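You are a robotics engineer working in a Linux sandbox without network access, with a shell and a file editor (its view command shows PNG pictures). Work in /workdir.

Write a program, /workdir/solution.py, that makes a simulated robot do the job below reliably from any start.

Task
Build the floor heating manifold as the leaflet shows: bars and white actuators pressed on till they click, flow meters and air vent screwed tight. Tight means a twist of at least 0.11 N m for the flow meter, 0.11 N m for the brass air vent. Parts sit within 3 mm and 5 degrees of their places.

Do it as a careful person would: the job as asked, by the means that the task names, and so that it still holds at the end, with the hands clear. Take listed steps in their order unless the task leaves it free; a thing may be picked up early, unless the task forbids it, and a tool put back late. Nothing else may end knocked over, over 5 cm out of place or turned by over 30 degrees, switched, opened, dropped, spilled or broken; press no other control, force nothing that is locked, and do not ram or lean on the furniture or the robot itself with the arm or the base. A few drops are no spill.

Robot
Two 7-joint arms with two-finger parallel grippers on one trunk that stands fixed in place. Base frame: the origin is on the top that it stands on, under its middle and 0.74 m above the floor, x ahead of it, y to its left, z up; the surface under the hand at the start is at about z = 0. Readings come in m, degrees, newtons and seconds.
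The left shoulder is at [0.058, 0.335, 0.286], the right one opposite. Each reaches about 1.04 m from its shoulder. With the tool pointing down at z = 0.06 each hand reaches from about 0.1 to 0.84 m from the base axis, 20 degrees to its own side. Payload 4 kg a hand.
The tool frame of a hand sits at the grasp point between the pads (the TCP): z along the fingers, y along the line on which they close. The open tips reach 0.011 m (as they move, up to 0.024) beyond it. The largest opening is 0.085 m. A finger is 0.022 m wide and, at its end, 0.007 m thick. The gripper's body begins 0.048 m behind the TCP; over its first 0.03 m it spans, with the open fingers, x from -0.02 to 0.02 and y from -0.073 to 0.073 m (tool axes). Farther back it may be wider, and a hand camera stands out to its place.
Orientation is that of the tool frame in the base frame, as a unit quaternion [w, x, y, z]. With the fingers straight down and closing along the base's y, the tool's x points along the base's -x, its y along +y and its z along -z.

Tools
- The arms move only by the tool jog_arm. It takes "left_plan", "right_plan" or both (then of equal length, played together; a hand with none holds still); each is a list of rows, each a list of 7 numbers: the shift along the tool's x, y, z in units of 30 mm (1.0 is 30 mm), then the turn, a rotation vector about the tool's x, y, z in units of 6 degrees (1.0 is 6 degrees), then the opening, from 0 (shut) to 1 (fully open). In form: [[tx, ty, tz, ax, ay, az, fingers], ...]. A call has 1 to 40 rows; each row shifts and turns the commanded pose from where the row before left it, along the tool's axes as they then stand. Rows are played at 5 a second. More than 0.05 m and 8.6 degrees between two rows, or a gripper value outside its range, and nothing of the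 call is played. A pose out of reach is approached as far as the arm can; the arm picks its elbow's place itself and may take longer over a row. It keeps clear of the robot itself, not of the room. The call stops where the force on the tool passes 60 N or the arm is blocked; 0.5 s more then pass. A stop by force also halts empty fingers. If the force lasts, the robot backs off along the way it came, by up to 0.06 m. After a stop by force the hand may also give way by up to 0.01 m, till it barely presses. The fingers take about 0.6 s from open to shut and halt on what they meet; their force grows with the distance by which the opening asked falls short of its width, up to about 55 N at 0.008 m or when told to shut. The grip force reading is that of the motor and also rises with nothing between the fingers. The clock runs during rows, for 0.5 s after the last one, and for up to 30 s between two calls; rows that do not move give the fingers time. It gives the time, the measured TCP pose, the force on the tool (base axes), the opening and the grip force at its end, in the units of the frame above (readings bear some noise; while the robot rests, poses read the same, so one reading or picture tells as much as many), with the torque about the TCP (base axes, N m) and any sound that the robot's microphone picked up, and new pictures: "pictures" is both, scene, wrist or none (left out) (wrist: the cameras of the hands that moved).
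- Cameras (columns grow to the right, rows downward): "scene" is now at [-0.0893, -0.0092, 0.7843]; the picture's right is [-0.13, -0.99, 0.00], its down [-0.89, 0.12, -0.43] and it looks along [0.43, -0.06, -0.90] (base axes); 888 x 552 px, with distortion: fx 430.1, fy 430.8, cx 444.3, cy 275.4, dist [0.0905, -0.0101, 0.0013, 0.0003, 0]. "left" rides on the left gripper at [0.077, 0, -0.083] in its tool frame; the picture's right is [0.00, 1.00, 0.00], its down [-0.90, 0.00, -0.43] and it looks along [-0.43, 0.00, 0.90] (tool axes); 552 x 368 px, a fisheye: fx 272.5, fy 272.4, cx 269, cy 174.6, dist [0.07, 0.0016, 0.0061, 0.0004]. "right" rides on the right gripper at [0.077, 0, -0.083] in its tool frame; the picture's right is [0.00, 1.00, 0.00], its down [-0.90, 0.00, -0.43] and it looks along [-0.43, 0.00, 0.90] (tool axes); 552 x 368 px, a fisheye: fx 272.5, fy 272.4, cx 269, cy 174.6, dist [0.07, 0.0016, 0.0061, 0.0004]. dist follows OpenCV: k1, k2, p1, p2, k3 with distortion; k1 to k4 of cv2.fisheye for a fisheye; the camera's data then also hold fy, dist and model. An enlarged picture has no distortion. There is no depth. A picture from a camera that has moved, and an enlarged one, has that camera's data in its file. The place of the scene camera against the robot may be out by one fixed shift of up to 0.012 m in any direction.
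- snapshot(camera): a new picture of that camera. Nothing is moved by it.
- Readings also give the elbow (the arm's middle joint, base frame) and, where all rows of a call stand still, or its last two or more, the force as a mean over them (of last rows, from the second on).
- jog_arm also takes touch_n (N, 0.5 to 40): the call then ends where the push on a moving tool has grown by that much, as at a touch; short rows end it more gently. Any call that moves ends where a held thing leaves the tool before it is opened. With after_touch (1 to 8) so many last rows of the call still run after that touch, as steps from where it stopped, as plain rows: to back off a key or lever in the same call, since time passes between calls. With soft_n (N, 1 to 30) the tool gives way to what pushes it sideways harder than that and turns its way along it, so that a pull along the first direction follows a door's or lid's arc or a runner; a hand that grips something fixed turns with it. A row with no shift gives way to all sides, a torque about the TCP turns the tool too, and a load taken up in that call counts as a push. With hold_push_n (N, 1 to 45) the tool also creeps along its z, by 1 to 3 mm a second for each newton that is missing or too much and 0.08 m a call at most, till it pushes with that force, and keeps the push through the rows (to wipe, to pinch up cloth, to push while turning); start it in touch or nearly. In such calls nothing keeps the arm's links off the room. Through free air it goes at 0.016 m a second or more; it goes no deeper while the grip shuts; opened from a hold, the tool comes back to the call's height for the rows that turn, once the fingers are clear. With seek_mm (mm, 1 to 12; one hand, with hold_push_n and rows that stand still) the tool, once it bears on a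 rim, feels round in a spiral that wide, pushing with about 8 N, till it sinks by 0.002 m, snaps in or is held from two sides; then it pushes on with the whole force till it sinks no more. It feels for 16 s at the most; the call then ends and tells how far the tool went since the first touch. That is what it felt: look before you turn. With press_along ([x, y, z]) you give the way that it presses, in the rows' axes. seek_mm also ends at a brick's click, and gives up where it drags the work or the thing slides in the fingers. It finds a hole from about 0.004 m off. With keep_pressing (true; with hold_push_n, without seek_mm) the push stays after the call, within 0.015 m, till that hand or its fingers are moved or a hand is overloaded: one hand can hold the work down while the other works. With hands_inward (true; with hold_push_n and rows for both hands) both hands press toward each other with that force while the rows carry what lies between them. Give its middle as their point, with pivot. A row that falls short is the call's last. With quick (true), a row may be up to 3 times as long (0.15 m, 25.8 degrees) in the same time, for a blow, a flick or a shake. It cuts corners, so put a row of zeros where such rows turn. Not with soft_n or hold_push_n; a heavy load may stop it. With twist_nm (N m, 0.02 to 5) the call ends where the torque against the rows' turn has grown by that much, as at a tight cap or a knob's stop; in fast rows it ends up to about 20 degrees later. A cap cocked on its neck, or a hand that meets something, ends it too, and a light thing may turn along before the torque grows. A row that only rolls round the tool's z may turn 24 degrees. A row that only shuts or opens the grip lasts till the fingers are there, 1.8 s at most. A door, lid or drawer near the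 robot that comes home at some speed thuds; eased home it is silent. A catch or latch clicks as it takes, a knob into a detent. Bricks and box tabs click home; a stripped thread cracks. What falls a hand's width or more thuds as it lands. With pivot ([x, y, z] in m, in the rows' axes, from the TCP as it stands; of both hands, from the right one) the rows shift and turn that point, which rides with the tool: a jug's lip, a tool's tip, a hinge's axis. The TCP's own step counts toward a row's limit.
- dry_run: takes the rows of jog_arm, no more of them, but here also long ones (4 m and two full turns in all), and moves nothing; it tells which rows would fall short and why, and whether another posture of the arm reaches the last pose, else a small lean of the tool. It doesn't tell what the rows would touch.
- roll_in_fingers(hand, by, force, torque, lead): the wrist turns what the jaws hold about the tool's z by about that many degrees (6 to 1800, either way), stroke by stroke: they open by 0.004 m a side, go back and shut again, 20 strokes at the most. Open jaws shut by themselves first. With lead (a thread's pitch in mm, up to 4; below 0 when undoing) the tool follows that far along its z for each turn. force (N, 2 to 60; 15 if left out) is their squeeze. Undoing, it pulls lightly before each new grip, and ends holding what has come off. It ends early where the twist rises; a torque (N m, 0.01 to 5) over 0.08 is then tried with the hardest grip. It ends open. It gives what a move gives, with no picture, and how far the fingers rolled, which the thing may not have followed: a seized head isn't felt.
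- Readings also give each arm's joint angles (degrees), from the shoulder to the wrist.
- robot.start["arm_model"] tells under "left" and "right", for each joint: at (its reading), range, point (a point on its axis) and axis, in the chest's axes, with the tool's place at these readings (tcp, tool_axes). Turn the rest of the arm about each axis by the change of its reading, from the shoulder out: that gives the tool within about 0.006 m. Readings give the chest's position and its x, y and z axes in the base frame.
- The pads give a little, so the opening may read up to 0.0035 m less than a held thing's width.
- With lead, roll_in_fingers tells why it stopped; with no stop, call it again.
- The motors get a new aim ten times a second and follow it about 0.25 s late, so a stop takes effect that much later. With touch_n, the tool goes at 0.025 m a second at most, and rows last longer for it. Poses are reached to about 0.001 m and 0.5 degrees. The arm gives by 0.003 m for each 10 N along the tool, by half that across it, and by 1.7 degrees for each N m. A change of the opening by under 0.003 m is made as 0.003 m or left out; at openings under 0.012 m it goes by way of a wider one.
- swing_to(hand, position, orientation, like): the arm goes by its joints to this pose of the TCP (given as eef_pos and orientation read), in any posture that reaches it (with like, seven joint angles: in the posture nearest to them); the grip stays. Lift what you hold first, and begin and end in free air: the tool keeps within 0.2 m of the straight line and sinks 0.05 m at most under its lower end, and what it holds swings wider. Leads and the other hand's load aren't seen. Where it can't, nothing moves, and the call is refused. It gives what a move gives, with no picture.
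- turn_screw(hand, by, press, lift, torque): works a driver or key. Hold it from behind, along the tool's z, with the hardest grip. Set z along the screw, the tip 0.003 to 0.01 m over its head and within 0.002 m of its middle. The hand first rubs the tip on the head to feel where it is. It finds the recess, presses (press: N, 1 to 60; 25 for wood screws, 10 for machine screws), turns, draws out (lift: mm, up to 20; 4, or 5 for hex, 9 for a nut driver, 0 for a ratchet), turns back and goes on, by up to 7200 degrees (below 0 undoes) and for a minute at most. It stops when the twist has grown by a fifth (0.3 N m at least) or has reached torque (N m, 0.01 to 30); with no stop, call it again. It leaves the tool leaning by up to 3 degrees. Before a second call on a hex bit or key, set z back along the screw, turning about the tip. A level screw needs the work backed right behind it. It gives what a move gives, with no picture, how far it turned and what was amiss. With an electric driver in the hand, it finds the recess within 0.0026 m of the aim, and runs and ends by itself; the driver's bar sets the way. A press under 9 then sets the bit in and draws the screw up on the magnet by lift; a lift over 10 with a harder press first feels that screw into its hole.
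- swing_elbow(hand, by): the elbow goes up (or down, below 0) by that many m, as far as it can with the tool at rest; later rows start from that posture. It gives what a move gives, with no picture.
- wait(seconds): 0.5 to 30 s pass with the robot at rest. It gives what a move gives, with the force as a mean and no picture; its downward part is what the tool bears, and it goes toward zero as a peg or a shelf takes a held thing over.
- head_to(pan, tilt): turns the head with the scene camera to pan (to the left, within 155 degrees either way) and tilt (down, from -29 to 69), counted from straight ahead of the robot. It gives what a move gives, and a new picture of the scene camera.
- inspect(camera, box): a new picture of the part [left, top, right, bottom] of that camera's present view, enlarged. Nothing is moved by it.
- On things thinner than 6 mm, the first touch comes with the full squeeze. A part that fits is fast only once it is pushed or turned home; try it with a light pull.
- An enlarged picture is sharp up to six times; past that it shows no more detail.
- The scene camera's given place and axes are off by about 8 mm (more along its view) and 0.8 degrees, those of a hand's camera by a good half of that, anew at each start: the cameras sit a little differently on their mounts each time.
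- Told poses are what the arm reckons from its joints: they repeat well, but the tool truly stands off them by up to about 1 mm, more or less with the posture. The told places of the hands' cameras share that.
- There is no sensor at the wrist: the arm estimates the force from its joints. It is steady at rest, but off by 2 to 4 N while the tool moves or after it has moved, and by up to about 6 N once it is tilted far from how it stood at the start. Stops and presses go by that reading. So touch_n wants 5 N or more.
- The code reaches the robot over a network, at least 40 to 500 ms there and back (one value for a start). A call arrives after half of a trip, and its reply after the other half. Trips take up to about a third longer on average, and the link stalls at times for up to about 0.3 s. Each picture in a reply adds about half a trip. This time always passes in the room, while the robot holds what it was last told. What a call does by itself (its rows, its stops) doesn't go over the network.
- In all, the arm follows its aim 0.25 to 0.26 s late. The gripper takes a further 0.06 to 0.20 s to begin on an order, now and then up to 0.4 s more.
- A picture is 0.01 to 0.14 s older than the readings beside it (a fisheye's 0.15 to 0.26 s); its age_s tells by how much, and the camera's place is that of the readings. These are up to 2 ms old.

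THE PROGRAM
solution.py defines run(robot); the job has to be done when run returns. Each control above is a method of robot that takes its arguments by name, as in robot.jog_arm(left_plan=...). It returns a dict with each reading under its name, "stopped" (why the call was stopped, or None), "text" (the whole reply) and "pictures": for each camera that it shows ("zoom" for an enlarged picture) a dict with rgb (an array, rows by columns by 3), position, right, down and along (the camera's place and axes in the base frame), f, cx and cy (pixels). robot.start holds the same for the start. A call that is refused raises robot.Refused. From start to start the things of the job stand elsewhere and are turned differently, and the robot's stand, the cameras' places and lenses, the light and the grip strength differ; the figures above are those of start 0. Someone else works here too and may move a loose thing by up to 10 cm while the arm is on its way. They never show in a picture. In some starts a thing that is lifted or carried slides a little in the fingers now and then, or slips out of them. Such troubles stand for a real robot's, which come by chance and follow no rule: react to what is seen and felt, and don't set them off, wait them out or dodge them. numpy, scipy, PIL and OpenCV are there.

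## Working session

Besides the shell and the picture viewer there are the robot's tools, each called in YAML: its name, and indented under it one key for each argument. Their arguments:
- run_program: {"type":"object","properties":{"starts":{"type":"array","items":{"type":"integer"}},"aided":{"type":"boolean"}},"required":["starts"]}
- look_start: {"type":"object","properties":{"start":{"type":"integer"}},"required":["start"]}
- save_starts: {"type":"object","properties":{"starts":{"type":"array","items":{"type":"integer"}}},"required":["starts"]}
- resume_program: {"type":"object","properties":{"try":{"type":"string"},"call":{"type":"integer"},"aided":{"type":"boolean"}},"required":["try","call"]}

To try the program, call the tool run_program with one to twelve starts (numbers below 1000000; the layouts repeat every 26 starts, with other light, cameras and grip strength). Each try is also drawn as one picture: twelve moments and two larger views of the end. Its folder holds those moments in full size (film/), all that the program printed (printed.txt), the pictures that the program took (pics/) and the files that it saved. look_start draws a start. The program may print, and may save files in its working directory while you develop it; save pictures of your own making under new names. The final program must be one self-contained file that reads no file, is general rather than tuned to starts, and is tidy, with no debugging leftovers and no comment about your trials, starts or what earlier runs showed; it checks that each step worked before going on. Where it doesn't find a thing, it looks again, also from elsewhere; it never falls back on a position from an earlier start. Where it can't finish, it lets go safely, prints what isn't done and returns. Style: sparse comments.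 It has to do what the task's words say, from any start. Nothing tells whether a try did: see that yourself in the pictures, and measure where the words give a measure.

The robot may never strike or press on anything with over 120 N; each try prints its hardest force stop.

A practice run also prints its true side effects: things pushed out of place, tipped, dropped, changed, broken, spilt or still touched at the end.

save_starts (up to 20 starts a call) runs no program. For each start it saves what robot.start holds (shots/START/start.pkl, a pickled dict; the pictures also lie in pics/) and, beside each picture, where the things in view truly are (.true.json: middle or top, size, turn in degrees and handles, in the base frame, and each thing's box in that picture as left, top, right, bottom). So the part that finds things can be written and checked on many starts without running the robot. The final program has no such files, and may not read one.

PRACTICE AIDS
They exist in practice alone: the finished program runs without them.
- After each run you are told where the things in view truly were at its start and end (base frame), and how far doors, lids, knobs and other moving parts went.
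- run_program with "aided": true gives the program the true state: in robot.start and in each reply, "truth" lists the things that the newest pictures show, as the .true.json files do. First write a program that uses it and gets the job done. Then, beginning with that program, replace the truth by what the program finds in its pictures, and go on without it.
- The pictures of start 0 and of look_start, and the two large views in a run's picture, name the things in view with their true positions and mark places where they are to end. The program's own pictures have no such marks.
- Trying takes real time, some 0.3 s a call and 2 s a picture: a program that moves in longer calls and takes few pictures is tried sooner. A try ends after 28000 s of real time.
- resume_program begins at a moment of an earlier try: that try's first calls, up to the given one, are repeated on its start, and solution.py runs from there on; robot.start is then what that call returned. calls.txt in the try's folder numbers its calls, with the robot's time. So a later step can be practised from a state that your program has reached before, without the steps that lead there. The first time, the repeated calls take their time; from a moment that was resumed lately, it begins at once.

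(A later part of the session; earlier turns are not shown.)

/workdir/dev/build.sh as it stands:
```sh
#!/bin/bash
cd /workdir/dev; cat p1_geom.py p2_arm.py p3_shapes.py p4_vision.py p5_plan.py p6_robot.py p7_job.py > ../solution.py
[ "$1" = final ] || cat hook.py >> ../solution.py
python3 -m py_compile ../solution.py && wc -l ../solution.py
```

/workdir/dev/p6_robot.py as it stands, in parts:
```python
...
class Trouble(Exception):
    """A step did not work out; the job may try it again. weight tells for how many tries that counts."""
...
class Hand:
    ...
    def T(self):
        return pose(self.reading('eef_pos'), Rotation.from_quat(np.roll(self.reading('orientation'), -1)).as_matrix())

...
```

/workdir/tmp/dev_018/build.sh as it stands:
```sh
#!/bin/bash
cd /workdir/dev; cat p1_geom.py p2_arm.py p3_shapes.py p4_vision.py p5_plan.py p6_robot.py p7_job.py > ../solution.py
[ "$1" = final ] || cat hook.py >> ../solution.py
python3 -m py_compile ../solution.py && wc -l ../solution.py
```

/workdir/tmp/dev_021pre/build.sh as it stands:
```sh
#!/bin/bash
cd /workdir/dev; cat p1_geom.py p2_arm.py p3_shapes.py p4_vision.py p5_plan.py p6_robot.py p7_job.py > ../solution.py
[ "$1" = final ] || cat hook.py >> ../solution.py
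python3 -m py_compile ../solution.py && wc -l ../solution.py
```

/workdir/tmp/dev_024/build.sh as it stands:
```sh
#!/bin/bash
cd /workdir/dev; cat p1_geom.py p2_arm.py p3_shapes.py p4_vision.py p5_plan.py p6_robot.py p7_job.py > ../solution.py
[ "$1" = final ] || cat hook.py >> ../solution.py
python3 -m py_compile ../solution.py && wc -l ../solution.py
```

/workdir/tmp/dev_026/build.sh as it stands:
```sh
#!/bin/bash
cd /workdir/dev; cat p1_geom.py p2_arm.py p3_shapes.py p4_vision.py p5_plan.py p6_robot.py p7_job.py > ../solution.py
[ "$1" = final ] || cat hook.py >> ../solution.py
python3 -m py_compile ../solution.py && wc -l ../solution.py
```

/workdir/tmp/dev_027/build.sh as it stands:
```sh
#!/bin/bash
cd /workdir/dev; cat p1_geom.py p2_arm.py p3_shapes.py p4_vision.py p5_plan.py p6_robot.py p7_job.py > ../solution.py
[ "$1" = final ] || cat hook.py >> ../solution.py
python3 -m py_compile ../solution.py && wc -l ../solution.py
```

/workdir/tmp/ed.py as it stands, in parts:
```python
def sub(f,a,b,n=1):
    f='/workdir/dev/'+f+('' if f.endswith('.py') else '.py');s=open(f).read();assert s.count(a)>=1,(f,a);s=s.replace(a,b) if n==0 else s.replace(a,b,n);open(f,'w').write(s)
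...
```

```bash
cd /workdir; sed -n 1,454p dev/p7_job.py
```

```text
# ---------------------------------------------------------------- the work place

LOOKOUTS = [(0.3, 0), (0.25, -0.5), (0.25, 0.5), (0.1, -0.25), (0.1, 0.25), (0.5, -0.45), (0.5, 0.4), (0, -0.5), (0, 0.5)]


class Thing:
    """A loose part as last seen; close tells that a hand's camera saw it from near by."""

    def __init__(self, kind, T, score, close):
        self.kind, self.T, self.score, self.close = kind, T, score, close

    @property
    def middle(self):
        return apply(self.T, self.kind.middle)

    @property
    def upright(self):
        return self.T[2, 2] > 0.75

    @property
    def body(self):
        return self.kind.solids, self.T

    def overlaps(self, bodies, share=0):
        core = self.kind.middle + 0.6 * (self.kind.skin - self.kind.middle)
        return np.mean(clearance(apply(self.T, core)[:, None], 0, bodies) < 0) > share


class Bench:
    """What is known of the work place, and the ways to look at it and to move about in it."""

    def __init__(self, robot):
        self.link = Link(robot)
        self.hands = [Hand(self.link, side) for side in ('left', 'right')]
        self.scene_correction = np.eye(4)
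        self.edge = self.leaflet = self.board = self.lost = None
        self.fitted, self.loose, self.examined = [], [], []
        self.attempt = 0

    def other(self, hand):
        return self.hands[hand is self.hands[0]]

    @property
    def middle(self):
        """The y of the table's middle."""
        return self.edge - 0.625 if self.edge else self.board[1, 3]

    def mast(self):
        return mast_solids(self.link.state['head pan, tilt'][0]), np.eye(4)

    def manifold(self):
        return [] if self.board is None else [(BOARD.solids, self.board), *((kind.solids, self.board @ seat) for kind, seat in self.fitted)]

    def obstacles(self, without=None):
        wall = max((self.edge or 0) / MM + 60, 435)
        room = [Box(NONE, (680, 1000), (-1500, 1500), (0, 1500)), Box(NONE, (-1000, 1000), (wall, wall + 400), (0, 1500)),
                Box(NONE, (-220, 0), (-90, 90), (520, 900))]
        if self.leaflet is None:
            room.append(Box(NONE, (400, 700), (-700, 450), (0, 280)))
        leaflet = [] if self.leaflet is None else [(LEAFLET_HULL, self.leaflet)]
        return [(room, np.eye(4)), self.mast(), *leaflet, *self.manifold(), *(thing.body for thing in self.loose if thing is not without)]

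    def mover(self, hand, width=None, without=None, beside=None):
        """A planner for this hand, with the other one where it is, or as given."""
        other = self.other(hand)
        beside = [*other.bodies(), *other.load()] if beside is None else beside
        load = apply(hand.held, hand.kind.skin) if hand.kind else np.zeros((0, 3))
        return Mover(hand.arm, [*self.obstacles(without), *beside], hand.width if width is None else width, load)

    def aside(self, hand):
        """The bodies of the other arm when it is parked."""
        other = self.other(hand)
        return other.bodies(other.home)

    def ranked(self, hand, ways):
        """The ways in, as cost, goal index and posture, the best first; chance varies the choice after a failure."""
        index, Q, cost = ways
        cost = cost + hand.effort(Q) + 0.7 * self.attempt * RANDOM.random(index.max(initial=0) + 1)[index]
        return [(cost[k], index[k], Q[k]) for k in np.argsort(cost)]

    def travel(self, hand, ways):
        """Takes the arm to the best of the ranked postures that it finds a route to, and gives its goal's index."""
        found = self.mover(hand).first_route(hand.q, ways, 0.1 * self.attempt)
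        if not found:
            raise Trouble(f'no way was found for the {hand.side} hand')
        for waypoint in found[1]:
            # An actuator that slips at speed rolls off the table.
            (hand.creep if hand.kind is ACTUATOR else hand.swing)(waypoint)
        return found[0]

    def park(self, hand):
        if hand.home is None:
            goals = [pose([0.4, 0.32 * hand.sign, 0.66], frame(EX - EZ, -EY) @ turn(EZ, roll)) for roll in (0, -45, 45, -90, 90, 180)]
            self.travel(hand, self.ranked(hand, self.mover(hand).ways_in(goals, range(len(goals)))))
            hand.home = hand.q
        elif np.abs(hand.q - hand.home).max() > 20 or gap(hand.T, hand.arm.fk(hand.home))[0] > 0.02:
            self.travel(hand, [(0, 0, hand.home)])

    def view(self, hand=None, target=None, radius=0):
        """A new view from a hand's camera, or else from the scene camera."""
        picture = hand.picture(target, radius) if hand else self.link.call('snapshot', camera='scene')['pictures']['scene']
        robot = [self.mast()]
        for each in self.hands:
            arm, gripper = each.bodies()
            robot += [arm, (gripper[0][:2] + gripper[0][6:], gripper[1]) if each is hand else gripper]
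        view = View(picture, hand.correction if hand else self.scene_correction, robot)
        if self.board is not None:
            view.tell_brass_from([(BOARD.solids[:1], self.board)])
        return view

    def go_and_see(self, target, distance, hands=None, lean=0, heading=None, unlike=()):
        """Aims a hand's camera at the target from that far, and from another side than these views; gives that hand."""
        screens = [self.mast(), *self.manifold()[1:], *([(LEAFLET.solids, self.leaflet)] if self.leaflet is not None else [])]
        plans = []
        for hand in hands or self.hands:
            poses, leans, headings = map(np.array, zip(*viewpoints(target, hand.mount[:3, 3], distance)))
            costs = np.abs(leans - lean) / 25 + (0 if heading is None else np.abs((headings - heading + 180) % 360 - 180) / 15)
            eyes = carried(poses, hand.mount[None, :3, 3])[:, 0]
            costs += 4 * (cast(screens, target + 0.02 * EZ, unit(eyes - target))[0] < distance)
            costs += sum(3 * ramp(unit(eyes - target) @ unit(view.eye - target), 0.6, 0.95) for view in unlike)
            mover = self.mover(hand, beside=self.aside(hand))
            if ways := self.ranked(hand, mover.ways_in(poses, costs, most=30)):
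                plans.append((ways[0][0] + 2 * np.linalg.norm(hand.arm.shoulder - target), hand, mover, ways))
        for _, hand, mover, ways in sorted(plans, key=lambda plan: plan[0]):
            if mover.first_route(hand.q, ways, detours=0):
                self.park(self.other(hand))
                self.travel(hand, ways)
                return hand
        raise Trouble('there is no way to look there')

    def on_table(self, point):
        return -0.12 < point[0] < 0.72 and (self.edge is None or self.edge - 1.27 < point[1] < self.edge + 0.02)

    def on_board(self, point, margin=0):
        return (np.abs(apply(inverse(self.board), point)[:2]) < np.add([0.095, 0.15], margin)).all()

    def spot(self, view, kind, hidden):
        """Everything in the view that may be of this kind, the likeliest first."""
        found = []
        for colour, at in kind.spots:
            patches = blobs(view, (view.colours[colour] > 0.5) & ~hidden, apply(kind.rests[0], at)[2], kind.area)
            for uv, point in [(uv, point) for uv, point in zip(patches, view.at_height(patches, 0.03)) if self.on_table(point)][:8]:
                score, T = recognise(view, kind, colour, at, uv, 0.012 * (kind in PARTS and self.on_board(point)))
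                if T is not None:
                    found.append(Thing(kind, T, score, view.pixel(point) < 0.75 * MM + kind.size / 400))
        return sorted(found, key=lambda thing: -thing.score)

    def observe(self, view):
        """Brings the list of loose parts up to date with the view, and gives the view back."""
        fixed = [*self.manifold(), (LEAFLET.solids, self.leaflet), *(body for hand in self.hands for body in hand.load())]
        hidden = view.cover([*view.robot, *fixed[1:], (BOARD.solids[3:], self.board)], 2 * MM)
        unseen = [thing for thing in self.loose if rate(view, thing.kind, thing.T, fixed)[1] < 0.7]
        hidden |= view.cover([thing.body for thing in unseen if thing.close], 3 * MM)
        seen = []
        for group in ((RED_BAR, BLUE_BAR), (METER,), (ACTUATOR, VENT)):
            wanted = [kind for kind in group if self.missing(kind)]
            for thing in sorted((thing for kind in wanted for thing in self.spot(view, kind, hidden)), key=lambda thing: -thing.score):
                # From afar, the shine of the steel on the board looks much like a white part.
                least = max(LEAST[thing.kind], 0.4 - 0.02 * self.attempt if thing.close else 0.42 * self.on_board(thing.middle, 0.01))
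                if thing.score > least and not thing.overlaps([*fixed, *(other.body for other in seen)]):
                    thing.close &= rate(view, thing.kind, thing.T)[1] > 0.7
                    seen.append(thing)
            hidden |= view.cover([thing.body for thing in seen], 3 * MM)
        self.loose = seen + [thing for thing in unseen if not thing.overlaps([other.body for other in seen])]
        return view

    def strays(self, view, kind):
        """Patches in the view that may be of this kind and that nothing known accounts for."""
        colour = kind.spots[0][0]
        masks, alike = [view.colours[colour] > 0.5], (colour,)
        fixed = [*view.robot, (LEAFLET.solids, self.leaflet)]
        known = [*self.manifold(), *(thing.body for thing in self.loose if thing.kind is not kind or thing.close)]
        if colour == WHITE:
            # In the shade on the board, white is known only by not being wood; upside down, a part shows hardly any.
            masks[0] |= view.cover([(BOARD.solids[:1], self.board)], -4 * MM) & (view.colours[WOOD] < 0.2)
            masks.append(view.relief(view.cover([*fixed, *known], 5 * MM)))
            alike = WHITE, STEEL, GLASS, GREY, RED, BLUE, DARK, HOLE
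        known = [([solid for solid in solids if solid.colour % SHADE in alike], T) for solids, T in known]
        hidden = view.cover([*fixed, *known], 3 * MM)
        spots = np.vstack([blobs(view, mask & ~hidden, 0.03, kind.area) for mask in masks])
        return [uv for uv, point in zip(spots, view.at_height(spots, 0.03)) if self.on_table(point) and point[0] > 0]

    def missing(self, kind):
        return sum(each is kind for each, _ in STEPS) - sum(each is kind for each, _ in self.fitted)

    def locate(self, view, kind, leniency=0):
        """The pose of the board or the leaflet in the view."""
        found = self.spot(view, kind, view.cover(view.robot, 0))
        if not found or found[0].score < LEAST[kind] - leniency - 0.03 * self.attempt:
            raise Trouble(f'the {kind.name} is not to be seen')
        return found[0].T

    def calibrate(self, hand, first):
        """Works out how the hand's camera truly sits, and the board's place, from four sides."""
        views, seen, hand.correction = [], [], np.eye(4)
        for heading, distance in ((0, 0.33), (90, 0.21), (180, 0.21), (-90, 0.33)):
            middle = apply(self.board, BOARD.middle)
            self.go_and_see(middle, distance, [hand], 20, heading)
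            views.append(self.view(hand, middle, 0.6 * distance))
            seen.append(self.locate(views[-1], BOARD, 0.15))
            if first and len(seen) == 1:
                self.board, self.leaflet = seen[0], seen[0] @ inverse(self.board) @ self.leaflet
        # An offset of the camera turns with the hand, which tells it from an error in the board's place.
        effects = np.vstack([np.hstack([np.eye(2), -view.T[:2, :2]]) for view in views])
        x, y, *offset = np.linalg.lstsq(effects, np.ravel([T[:2, 3] for T in seen]), rcond=None)[0]
        for view in views:
            view.T = view.T @ pose([*offset, 0])
        T, doubt = (pose([x, y, 0], self.board[:3, :3]), 10) if first else (self.board, 1)
        for reaches in ([12, 9, 6, 4], [6, 4, 2.5, 1.5, 1], [2.5, 1.5, 1]):
            T = fit(views, BOARD, T, [doubt, doubt, 0, 0, 0, doubt / 5], reaches, lens=[4, 4, 4, 0.5, 0.5, 0.5])
        if min(rate(view, BOARD, T)[0] for view in views) < LEAST[BOARD]:
            raise Trouble(f'the views of the {hand.side} camera do not agree on the board')
        self.board, hand.correction = T, inverse(views[0].told) @ views[0].T

    def set_up(self):
        self.edge = left_edge(self.view()) or self.edge
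        for hand in self.hands:
            hand.line(shifted(hand.T, max(0, 0.41 - hand.T[2, 3]) * EZ))
        for hand in self.hands:
            self.park(hand)
        self.link.call('head_to', pan=(0, -8, 8)[self.attempt % 3], tilt=62 - 2 * self.attempt)
        scene = self.view()
        self.edge = left_edge(scene) or self.edge
        self.board = rough = self.locate(scene, BOARD)
        self.leaflet = self.locate(scene, LEAFLET)
        for hand in self.hands:
            self.calibrate(hand, hand is self.hands[0])
        self.park(self.hands[1])
        scene = self.view()
        scene.T = self.board @ inverse(rough) @ scene.T
        fit([scene], BOARD, self.board, np.zeros(6), [10, 6, 4, 3], lens=[8, 8, 8, 0.6, 0.6, 0.6])
        self.scene_correction = inverse(scene.told) @ scene.T
        self.edge, self.leaflet = left_edge(scene) or self.edge, self.locate(scene, LEAFLET)
        self.observe(scene)

    def look_over(self, place=None, distance=0.4):
        """Observes the place with a hand's camera, or else the whole table with the scene camera; gives that view."""
        if place is not None:
            with contextlib.suppress(Trouble):
                return self.observe(self.view(self.go_and_see(place, distance)))
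        for hand in self.hands:
            self.park(hand)
        return self.observe(self.view())

    def examine(self, kind, point, guess=None):
        """The part near the point, which may lie askew, as views from three sides have it; or None."""
        views, reach, found = [], 2 * kind.size + 0.02, [(0, None)]
        for lean in (0, 38, 38):
            views.append(self.view(self.go_and_see(point, 0.17 + 0.7 * reach, lean=lean, unlike=views), point, reach))
        if guess is not None:
            T = fit(views, kind, guess, [3, 3, 0, 0, 0, 3], [5, 3, 2, 1.2], self.manifold())
            found.append((rate_all(views, kind, T, self.manifold()) + 0.02, T))
        for k, view in enumerate(views):
            for uv in sorted(self.strays(view, kind), key=lambda uv: np.linalg.norm(uv - view.project(point)))[:3]:
                if max(score for score, _ in found) < 0.65:
                    found.append(recognise_askew(views[k:] + views[:k], kind, uv, self.manifold()))
        score, T = max(found, key=lambda item: item[0])
        if score < max(LEAST[kind] + 0.05, 0.42) or Thing(kind, T, score, True).overlaps(self.manifold(), 0.1):
            return None
        self.loose = [thing for thing in self.loose if not thing.overlaps([(kind.solids, T)])] + [Thing(kind, T, score, True)]
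        return self.loose[-1]

    def follow_up(self, view, kind):
        """A part of that kind behind one of the stray patches in the view, or None."""
        points, most = [view.at_height(uv, 0.03) for uv in self.strays(view, kind)], len(self.examined) + 2
        for point in sorted(points, key=lambda point: np.linalg.norm(point - self.board[:3, 3])):
            if len(self.examined) < most and all(np.linalg.norm(point - other) > 0.04 for other in self.examined):
                self.examined.append(point)
                with contextlib.suppress(Trouble):
                    if thing := self.examine(kind, point):
                        return thing
        return None

    def confirm(self, thing, heading):
        """The part as it is seen from near by, or None if it is not there."""
        self.loose.remove(thing)
        hand = self.go_and_see(thing.middle, 0.2 + thing.kind.size, heading=heading)
        for radius in (0.06, 0.14):
            view = self.observe(self.view(hand, thing.middle, thing.kind.size + radius))
            near = {np.linalg.norm(each.middle - thing.middle): each for each in self.loose if each.kind is thing.kind and each.close}
            if near and min(near) < radius + 0.04:
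                thing = near[min(near)]
                if thing.score < 0.58:
                    thing.close = False
                    with contextlib.suppress(Trouble):
                        return self.examine(thing.kind, thing.middle, thing.T) or thing
                return thing
        return self.follow_up(view, thing.kind)

    def check_board(self):
        """Looks closely at whatever seemed from afar to lie on the board, where it would be in the way."""
        for thing in [thing for thing in self.loose if not thing.close and self.on_board(thing.middle, 0.01)]:
            if thing in self.loose:
                with contextlib.suppress(Trouble):
                    self.confirm(thing, None)

    def find(self, kind):
        """A loose part of that kind, freshly seen from near by. It looks from ever more places till there is one."""
        view, self.examined = None, []
        if self.lost is not None:
            known, place, self.lost = [thing.middle for thing in self.loose], self.lost * [1, 1, 0], None
            view = self.look_over(place, 0.33)
            new = [thing for thing in self.loose if thing.kind is kind and all(np.linalg.norm(thing.middle - point) > 0.02 for point in known)]
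            for thing in new:
                thing.score += 1
            if not new and (thing := self.follow_up(view, kind)):
                return thing
        places = [np.array([x, self.middle + y, 0]) for x, y in LOOKOUTS]
        for place in [None, *places, None, None]:
            for heading in (None, *RANDOM.uniform(0, 360, 3)):
                if things := [thing for thing in self.loose if thing.kind is kind]:
                    thing = max(things, key=lambda thing: thing.score + 0.15 * thing.close + 0.2 * self.attempt * RANDOM.random())
                    if thing := self.confirm(thing, heading):
                        return thing
            if view and (thing := self.follow_up(view, kind)):
                return thing
            view = self.look_over(place)
        raise Missing(f'no {kind.name} is to be found')


# ---------------------------------------------------------------- the job

def seat(row, along, height):
    return pose([row * 0.047, -along * MM, height * MM], turn(EZ, -90))


STEPS = [(RED_BAR, seat(1, 0, 51)), (BLUE_BAR, seat(-1, 0, 51)), *((METER, seat(1, x, 66.5)) for x in (-50, 0, 50)),
         (VENT, seat(1, 102, 66.5)), *((ACTUATOR, seat(-1, x, 66)) for x in (-50, 0, 50))]
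LEAST = {BOARD: 0.33, LEAFLET: 0.37, RED_BAR: 0.45, BLUE_BAR: 0.45, METER: 0.42, VENT: 0.45, ACTUATOR: 0.25}
SCREWED = (METER, VENT)
HOVER = 0.035
REST = {RED_BAR: 1.5, BLUE_BAR: 1.5, METER: 7.5, VENT: 7.5, ACTUATOR: 2}


def from_above(goals):
    """The vias of a way in that comes along the fingers and ends as steeply as it can with the part between them."""
    ups = [unit(EZ - G[2, 1] * G[:3, 1]) for G in goals]
    return np.array([[0.035 * up - 0.075 * G[:3, 2], 0.03 * up] for G, up in zip(goals, ups)]).reshape(-1, 2, 3)


class Job(Bench):
    """Of the part of the present step: whether it has been at its seat, how far it was rolled there, and whether it came tight."""

    at_seat, rolled, tight = False, 0, False

    def holder(self):
        return next((hand for hand in self.hands if hand.kind), None)

    def check_held(self, hand, more=()):
        """Measures where the part sits in the fingers, with the hand's own camera and any further views."""
        kind, tool = hand.kind, hand.T
        T, axes = tool @ hand.held, tool[:3, :3]
        views = [self.view(hand, apply(T, kind.middle), kind.size + 0.045), *more]
        pivot, down = tool @ pose(EZ * (tips(hand.width) - 0.012)), unit(axes[2, 1] * axes[:, 1] - EZ)
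        tilts = range(-64, 65, 4) if more else range(-16, 17, 4)
        slid = [pivot @ turned(EY, tilt) @ inverse(pivot) @ shifted(T, by * MM * down) for tilt in tilts for by in (0, 6)]
        starts = [T]
        for view in views:
            offsets = grid(7.5, 1.5, unit(np.cross(axes[:, 1], pivot[:3, 3] - view.eye)), axes[:, 1] / 6)
            starts += [start for _, start in search([view], kind, slid, offsets, 1.5 * MM, view.robot, best=1)]
        kept = fit(views, kind, T, [1.2, 0.6, 1.2, 0.4, 1.5, 0.4], [2.5, 1.5, 1, 0.8], axes=axes)

        def merit(found):
            # Seen from its end, a part has few edges to bear it out.
            edges = [sum(len(outline(kind.solids, each, view.eye, kind.step)[0]) for view in views) for each in (found, T)]
            score = np.mean([rate(view, kind, found)[0] for view in views]) * min(1, edges[0] / edges[1]) ** 0.7
            return score - 0.25 * min(apart(kind, found, T) / kind.size, 0.5) + 0.03 * (found is kept)

        T = max([kept, *(fit(views, kind, start, [4, 0.7, 4, 0.5, 4, 0.5], [4, 3, 2, 1.2, 0.8], axes=axes) for start in starts)], key=merit)
        if merit(T) < 0.15:
            raise Trouble(f'the {kind.name} cannot be made out in the fingers')
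        hand.held = inverse(tool) @ T
        return views[0]

    def approach(self, hand, thing, grasp, vias):
        """Goes in by the vias, following the part with the camera."""
        for via in vias:
            hand.line(shifted(thing.T @ grasp, via))
            hand.mark()
            view = self.view(hand, thing.middle, thing.kind.size + 0.03)
            if rate(view, thing.kind, thing.T, self.manifold())[1] < 0.2:
                continue
            T = fit([view], thing.kind, thing.T, [3, 3, 0, 0, 0, 3], [5, 3, 2, 1.2], self.manifold())
            if rate(view, thing.kind, T, self.manifold())[0] < 0.7 * LEAST[thing.kind] or apart(thing.kind, T, thing.T) > 8 * MM:
                thing.close = False
                raise Trouble(f'the {thing.kind.name} is not where it was')
            thing.T = T

    def plan_grip(self, thing, choices, roll, fitters):
        """For each hand and opening that allow some of the choices: the cost, the hand, these choices and their ways in."""
        plans = []
        for hand, opening in itertools.product(self.hands, {choice[2] for choice in choices}):
            some = [choice for choice in choices if choice[2] == opening]
            goals, costs = [choice[0] for choice in some], [choice[3] for choice in some]
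            mover = self.mover(hand, opening, thing, self.aside(hand))
            if ways := self.ranked(hand, mover.ways_in(goals, costs, from_above(goals), roll)):
                detour = 0 if (hand if thing.upright else self.other(hand)) in fitters else 5
                plans.append((ways[0][0] + np.linalg.norm(hand.arm.shoulder - thing.middle) + detour, hand, some, ways))
        return plans

    def shove(self, thing, bodies):
        """Slides the part to a roomier place with shut fingers, if there is a way."""
        choices = pushes(thing.kind, thing.T, bodies)
        goals, costs = [shifted(G, shift) for G, shift, _ in choices], [cost for _, _, cost in choices]
        vias = np.array([[-shift - 0.11 * G[:3, 2], -shift, -shift * 2 / 3, -shift / 3] for G, shift, _ in choices]).reshape(-1, 4, 3)
        for hand in sorted(self.hands, key=lambda hand: np.linalg.norm(hand.arm.shoulder - thing.middle)):
            ways = self.ranked(hand, self.mover(hand, 0, thing, self.aside(hand)).ways_in(goals, costs, vias))
            if self.mover(hand, 0, beside=self.aside(hand)).first_route(hand.q, ways):
                self.park(self.other(hand))
                hand.fingers(0)
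                G, shift, _ = choices[self.travel(hand, ways)]
                for goal in (G, shifted(G, shift)):
                    hand.mark()
                    if hand.touch(goal, 14):
                        break
                thing.T, thing.close = shifted(thing.T, (hand.T - G)[:3, 3] * [1, 1, 0]), False
                return hand.back_out()

    def grip(self, thing, fitters, roll=0):
        """Shuts a hand on the part where it lies, if possible so that it gets to one of the fitters, and gives that hand."""
        kind, bodies = thing.kind, [*self.obstacles(thing), *(foot_body(hand.arm) for hand in self.hands)]
        handy = handy_grasps(kind, thing.T, bodies)
        plans = self.plan_grip(thing, handy, roll, fitters)
        if thing in self.loose and all(plan[0] > 6 for plan in plans):
            plans += self.plan_grip(thing, spare_grasps(kind, thing.T, bodies), roll, self.hands)
        if self.attempt % 3 == 2 and thing in self.loose:
            plans = [plan for plan in plans if plan[0] < 11]
        for _, hand, some, ways in sorted(plans, key=lambda plan: plan[0]):
            if self.mover(hand, some[0][2], beside=self.aside(hand)).first_route(hand.q, ways):
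                break
        else:
            if thing in self.loose:
                self.shove(thing, bodies)
            raise Trouble(f'there was no way to grip the {kind.name}')
        self.park(self.other(hand))
        hand.fingers(some[0][2])
        G, width, _, _ = some[self.travel(hand, ways)]
        grasp, spare = inverse(thing.T) @ G, not any(G is choice[0] for choice in handy)
        self.approach(hand, thing, grasp, from_above([G])[0])
        G = thing.T @ grasp
        if hand.touch(G, 10) and gap(hand.T, G)[0] > 3 * MM:
            raise Trouble(f'the fingers met something over the {kind.name}')
        hand.take(kind, inverse(grasp), [width, kind.width, kind.top_width] if spare else [width], thing.upright and not spare)
        if thing in self.loose:
            self.loose.remove(thing)
            if self.on_board(thing.middle, 0.01):
                self.lift_out(hand, thing)
        places = np.linspace(hand.trail[-1], hand.trail[0], 9)
        free = self.mover(hand).tool_gap(np.array([pose(place, G[:3, :3]) for place in places])) > TRANSIT
        hand.trail[0] = places[free.argmax() if free.any() else -1]
        return hand
```

```bash
cd /workdir; sed -n 496,772p dev/p7_job.py
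```

```text
    def hand_over(self, giver):
        """Passes the part to the other hand, which takes it from its top; gives that hand, or None if it cannot be done."""
        taker, kind = self.other(giver), giver.kind
        opening = kind.top_width + 16 * MM
        offers = [offer for B, cost in takings(kind, giver.held)[:2] for offer in self.offers(giver, B, cost, opening)]
        if not offers:
            return None
        self.park(taker)
        self.travel(giver, sorted(offers, key=lambda offer: offer[0]))
        self.check_held(giver)
        choices = takings(kind, giver.held)
        goals = np.array([giver.T @ B for B, _ in choices]).reshape(-1, 4, 4)
        taker.fingers(opening)
        ways = self.mover(taker, beside=giver.bodies()).ways_in(goals, [cost for _, cost in choices], -0.09 * goals[:, None, :3, 2])
        grasp = inverse(giver.held) @ choices[self.travel(taker, self.ranked(taker, ways))][0]
        taker.mark()
        taker.line(giver.T @ giver.held @ grasp @ pose(-0.045 * EZ))
        before = giver.held
        self.check_held(giver, [self.view(taker, apply(giver.T @ giver.held, kind.middle), kind.size + 0.02)])
        if apart(kind, before, giver.held) > (5 * MM if kind.spins else 10 * MM):
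            raise Trouble(f'the {kind.name} has slid in the fingers')
        G = giver.T @ giver.held @ grasp
        taker.line(G @ pose(-0.03 * EZ))
        if taker.touch(G, 10) and gap(taker.T, G)[0] > 3 * MM:
            raise Trouble(f'the hands met over the {kind.name}')
        giver.check_load()
        held = inverse(grasp)
        taker.take(kind, pose(held[:3, 3], frame(held[:3, 2], EY)) if kind.spins else held, [kind.top_width], True)
        taker.trail.clear()
        giver.mark(-0.07 * giver.T[:3, 2])
        giver.let_go(14 * MM)
        giver.back_out()
        self.park(giver)
        return taker

    def ways_down(self, hand):
        """Tool poses that lay the held part on the table, well away from other things and within the reach of both hands,
        and the ranked ways to them."""
        choices = itertools.product(layings(hand.kind, hand.held, hand.width), range(0, 360, 30), self.free_places(0, 0.1)[0])
        goals, costs = map(np.array, zip(*((pose(point) @ turned(EZ, yaw) @ G, cost + (point[1] / 0.25) ** 2)
                                           for (G, cost), yaw, point in choices)))
        bodies = [*self.obstacles(), *(body for each in self.hands for body in each.bodies(each.home))]
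        rooms = clearance(carried(goals @ hand.held, hand.kind.skin[::13]), 0, bodies, 0.07)
        goals, costs = goals[rooms > 0.015], (costs - 50 * rooms)[rooms > 0.015]
        mover = self.mover(hand, hand.width + 12 * MM)
        return goals, self.ranked(hand, mover.ways_in(shifted(goals, 2 * MM * EZ), costs, from_above(goals)))

    def put_down(self, hand):
        self.park(self.other(hand))
        goals, ways = self.ways_down(hand)
        G = goals[self.travel(hand, ways)]
        hand.mark()
        hand.line(shifted(G, 0.03 * EZ))
        self.lower(hand, G)

    def lower(self, hand, G):
        """Lets the held part down towards that pose of the tool till it rests, and lets go of it."""
        hand.mark()
        hand.touch(shifted(G, -4 * MM * EZ), 7)
        self.loose.append(Thing(hand.kind, G @ hand.held, 2, False))
        hand.let_go(12 * MM)
        hand.back_out()

    def ways_to_seat(self, hand, kind, held, seat):
        """The poses that the part may take on its seat, and the ranked ways of this hand to bring it there."""
        seats = [seat @ turned(EZ, a) for a in (range(0, 360, 30) if kind.spins else [0])]
        goals = [self.board @ each @ inverse(held) for each in seats]
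        mover = Mover(hand.arm, [*self.obstacles(), *self.aside(hand)], kind.top_width + 10 * MM, apply(held, kind.skin))
        return seats, self.ranked(hand, mover.ways_in(goals, np.zeros(len(goals)), [0.07 * EZ, HOVER * EZ], 180 * (kind in SCREWED)))

    def fetch(self, kind, seat):
        """A hand that holds a part of that kind from its top and can reach the seat."""
        if self.holder() and self.attempt % 3 == 2:
            self.put_down(self.holder())
        if not self.holder():
            self.check_board()
        costs = [min((way[0] for G, _ in fitting_grasps(kind, [EY])[:2] for way in self.ways_to_seat(hand, kind, inverse(G), seat)[1]),
                     default=np.inf) for hand in self.hands]
        fitters = [hand for hand, cost in zip(self.hands, costs) if cost < min(costs) + 1.5]
        for _ in range(4):
            hand = self.holder() or self.grip(self.find(kind), fitters)
            hand.back_out()
            if abs(hand.held[1, 2 * kind.spins]) < 0.1:
                self.check_held(hand)
                if not hand.ready and self.other(hand) in fitters:
                    hand = self.hand_over(hand) or hand
                if hand.ready and self.ways_to_seat(hand, kind, hand.held, seat)[1]:
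                    return hand
            self.put_down(hand)
        raise Trouble(f'the {kind.name} cannot be taken in a way that suits its fitting')

    def refit_board(self, view, others=()):
        """The board's pose as this view has it, by all that is built on it."""
        whole = Kind('manifold', [solid for solids, T in self.manifold() for solid in moved(solids, inverse(self.board) @ T)], [], [], 0, 4)
        return fit([view], whole, self.board, [1.5, 1.5, 1, 0.1, 0.1, 0.3], [3, 2, 1.2, 0.8], [*others, *(thing.body for thing in self.loose)])

    def set_on(self, hand, seat):
        """Lowers the part onto its seat till it touches, and gives the seat's pose as the hand's camera has it."""
        kind = hand.kind
        seats, ways = self.ways_to_seat(hand, kind, hand.held, seat)
        self.park(self.other(hand))
        self.at_seat, self.rolled, self.tight, self.link.clicked = True, 0, False, False
        seat = seats[self.travel(hand, ways)]
        hand.mark()
        self.check_held(hand)
        target = self.board @ seat
        for _ in range(4):
            hand.line(shifted(target, HOVER * EZ) @ inverse(hand.held))
            view = self.check_held(hand)
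            target = self.refit_board(view, hand.load()) @ seat
            if apart(kind, hand.T @ hand.held, shifted(target, HOVER * EZ)) < (2 if kind.spins else 5) * MM:
                break
        hand.line(shifted(target, (REST[kind] + 8) * MM * EZ) @ inverse(hand.held), 0.01)
        hand.touch(shifted(target, (REST[kind] - 7) * MM * EZ) @ inverse(hand.held), 8)
        if self.height(hand, target) > REST[kind] + 3:
            hand.hold(15, seek_mm=4)
            hand.relax()
        if self.height(hand, target) > REST[kind] + (4 if kind.spins else 11):
            raise Trouble(f'the {kind.name} stands {self.height(hand, target):.0f} mm over its seat')
        return target

    @staticmethod
    def height(hand, target):
        return ((hand.T @ hand.held)[2, 3] - target[2, 3]) / MM

    def press(self, hand):
        """Presses down till there is a click, and tells whether there was one."""
        if not self.link.clicked:
            hand.hold(45)
        for _ in range(14):
            if not self.link.clicked and hand.reading('wrist_force')[2] < 54:
                hand.play([shifted(hand.T, -2 * MM * EZ)])
        hand.relax()
        return self.link.clicked

    def press_again(self, seat):
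        """Presses with shut fingers on whatever stands highest over the seat."""
        points = np.vstack([apply(each, kind.skin) for kind, each in self.fitted])
        top = points[np.linalg.norm(points[:, :2] - seat[:2, 3], axis=1) < 0.02, 2].max()
        goals = [self.board @ pose([*seat[:2, 3], top + tips(0) + 8 * MM], frame(-EZ, turn(EZ, a) @ EY)) for a in range(0, 360, 45)]
        hand = min(self.hands, key=lambda hand: abs(np.linalg.norm((hand.arm.shoulder - goals[0][:3, 3])[:2]) - 0.45))
        self.park(self.other(hand))
        hand.fingers(0)
        G = goals[self.travel(hand, self.ranked(hand, self.mover(hand).ways_in(goals, np.zeros(len(goals)), [0.05 * EZ])))]
        hand.mark()
        hand.touch(shifted(G, -14 * MM * EZ), 8)
        self.link.clicked = False
        self.press(hand)
        hand.back_out()

    def make_good(self):
        """If a part has been heard to pop out since it was pressed on, presses them all home again till it clicks."""
        pressed = [seat for kind, seat in self.fitted if kind not in SCREWED]
        for seat in pressed:
            if self.link.clicks < len(pressed):
                self.press_again(seat)
        self.link.clicks = len(pressed)

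    def start_thread(self, hand, target):
        """Gives the held part its first turn about its own axis, then sets the open hand true over it."""
        start = hand.T
        axis = pose((start @ hand.held)[:3, 3])
        hand.play([axis @ turned(EZ, -a) @ inverse(axis) @ start for a in range(7, 141, 7)], hold_push_n=8)
        hand.relax()
        true = pose([*target[:2, 3], hand.T[2, 3] + 2 * MM], frame(-EZ, start[:3, 1]))
        hand.let_go(9 * MM)
        hand.line(true)

    def roll(self, hand, by, **options):
        """Rolls the part in the fingers, and tells whether it held the torque asked for."""
        hand.kind = None
        reply = self.link.call('roll_in_fingers', hand=hand.side, by=by, lead=np.copysign(2, by), force=25, **options)
        hand.opening = hand.width
        if hand.width < 0.01:
            raise Trouble('the fingers found nothing to turn')
        self.rolled += np.copysign(reply['fingers rolled'], by)
        return 'torque asked for' in str(reply['stopped'])

    def tighten(self, hand, kind):
        """Screws the part on till it holds the torque at the end of its thread; where it jams sooner, it is eased back."""
        for _ in range(6):
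            if self.roll(hand, 720, torque=0.2):
                self.tight = self.rolled > 750
                if self.tight:
                    return
                self.roll(hand, -120)
        raise Trouble(f'the {kind.name} does not come tight')

    def on_seat(self, kind, seat):
        """The part that a hand's camera sees standing on that seat, or None."""
        middle = apply(self.board @ seat, kind.middle)
        view = self.view(self.go_and_see(middle, 0.25, lean=38), middle, kind.size + 0.08)
        view.T = self.board @ inverse(self.refit_board(view)) @ view.T
        fits = [fit([view], kind, shifted(self.board @ seat, lift * MM * EZ), [0.7, 0.7, 3, 1, 1, 0.5], [4, 3, 2, 1.2, 0.8], self.manifold())
                for lift in (0, REST[kind])]
        score, T = max(((rate(view, kind, T, self.manifold())[0], T) for T in fits), key=lambda item: item[0])
        lift = np.clip((T - self.board @ seat)[2, 3], 0, REST[kind] * MM)
        return Thing(kind, shifted(self.board @ seat, lift * EZ), score, True) if score > 0.45 else None

    def fasten(self, kind, seat):
        """Brings a part onto the seat, or takes up the one that was left loose there, and makes it fast."""
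        standing = self.on_seat(kind, seat) if self.at_seat and not self.holder() else None
        if standing:
            hand = self.grip(standing, self.hands, 180 * (kind in SCREWED))
        else:
            hand = self.fetch(kind, seat)
            target = self.set_on(hand, seat)
            if kind in SCREWED:
                self.start_thread(hand, target)
        hand.trail.clear()
        hand.mark(0.075 * EZ)
        if kind in SCREWED:
            self.tighten(hand, kind)
        elif not self.press(hand):
            raise Trouble(f'the {kind.name} did not click')
        hand.let_go(11 * MM)
        hand.back_out()

    def is_fast(self, kind):
        return self.at_seat and (self.tight if kind in SCREWED else self.link.clicked)

    def build(self):
        """Does the next step."""
        kind, seat = STEPS[len(self.fitted)]
        if not self.is_fast(kind):
            self.fasten(kind, seat)
        if not self.is_fast(kind):
            raise Trouble(f'the {kind.name} came loose again')
        self.fitted.append((kind, seat))
        self.at_seat = False

    def recover(self):
        """Opens the hands that carry nothing, and brings both into free air."""
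        for hand in sorted(self.hands, key=lambda hand: bool(hand.kind)):
            if not hand.kind and hand.opening == 0:
                hand.let_go(11 * MM)
            hand.back_out()

    def persist(self, name, step, tries):
        """Tries a step till it works, and tells whether it did. A slip does not count against the way that was tried."""
        self.attempt = 0
        for _ in range(3 * tries):
            try:
                self.recover()
                step()
                return True
            except Dropped as slip:
                print(f'{name}: {slip}')
                self.lost = slip.place
            except (Trouble, ValueError, ArithmeticError, IndexError, cv2.error) as trouble:
                print(f'{name}: {trouble}')
                self.attempt += getattr(trouble, 'weight', 1)
                if self.attempt >= tries:
                    break
        return False

    def finish(self):
        for hand in self.hands:
            if hand.kind and self.attempt < 2:
                self.put_down(hand)
            elif hand.kind:
                self.lower(hand, shifted(hand.T, -apply(hand.T @ hand.held, hand.kind.skin)[:, 2].min() * EZ))
        for hand in self.hands:
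            self.park(hand)


def run(robot):
    job = Job(robot)
    if job.persist('looking round', job.set_up, 4):
        for kind, _ in STEPS:
            if not (job.persist(kind.name, job.build, 8) and job.persist('pressing home again', job.make_good, 3)):
                break
    job.persist('clearing the hands', job.finish, 4)
    left = [kind.name for kind, _ in STEPS[len(job.fitted):]]
    if job.link.clicks < sum(kind not in SCREWED for kind, _ in job.fitted):
        left.append('a part that has popped out again')
    print('Not fitted: ' + ', '.join(left) if left else 'The manifold is built.')
```

```bash
cd /workdir; export OPENBLAS_NUM_THREADS=1; python3 - <<'E'
import sys; sys.path.insert(0,'tmp')
from ed import sub
sub('p7_job', """            raise Trouble(f'the {thing.kind.name} is caught')
""", """            raise Trouble(f'the {thing.kind.name} is caught')
        hand.trail[-1] = hand.T[:3, 3]
""")
E
dev/build.sh; timeout 550 python3 dev/fake.py 4 2>&1 | grep -hv takes | tail -8
```

```text
2155 ../solution.py
layout 4 edge 0.66
  calls 415 swing s 271 time 92 carry n 80 [ 88. 116. 163. 181.]
```

```bash
cd /workdir; dev/build.sh final; cp solution.py tmp/final_038
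```

```text
2048 ../solution.py
```

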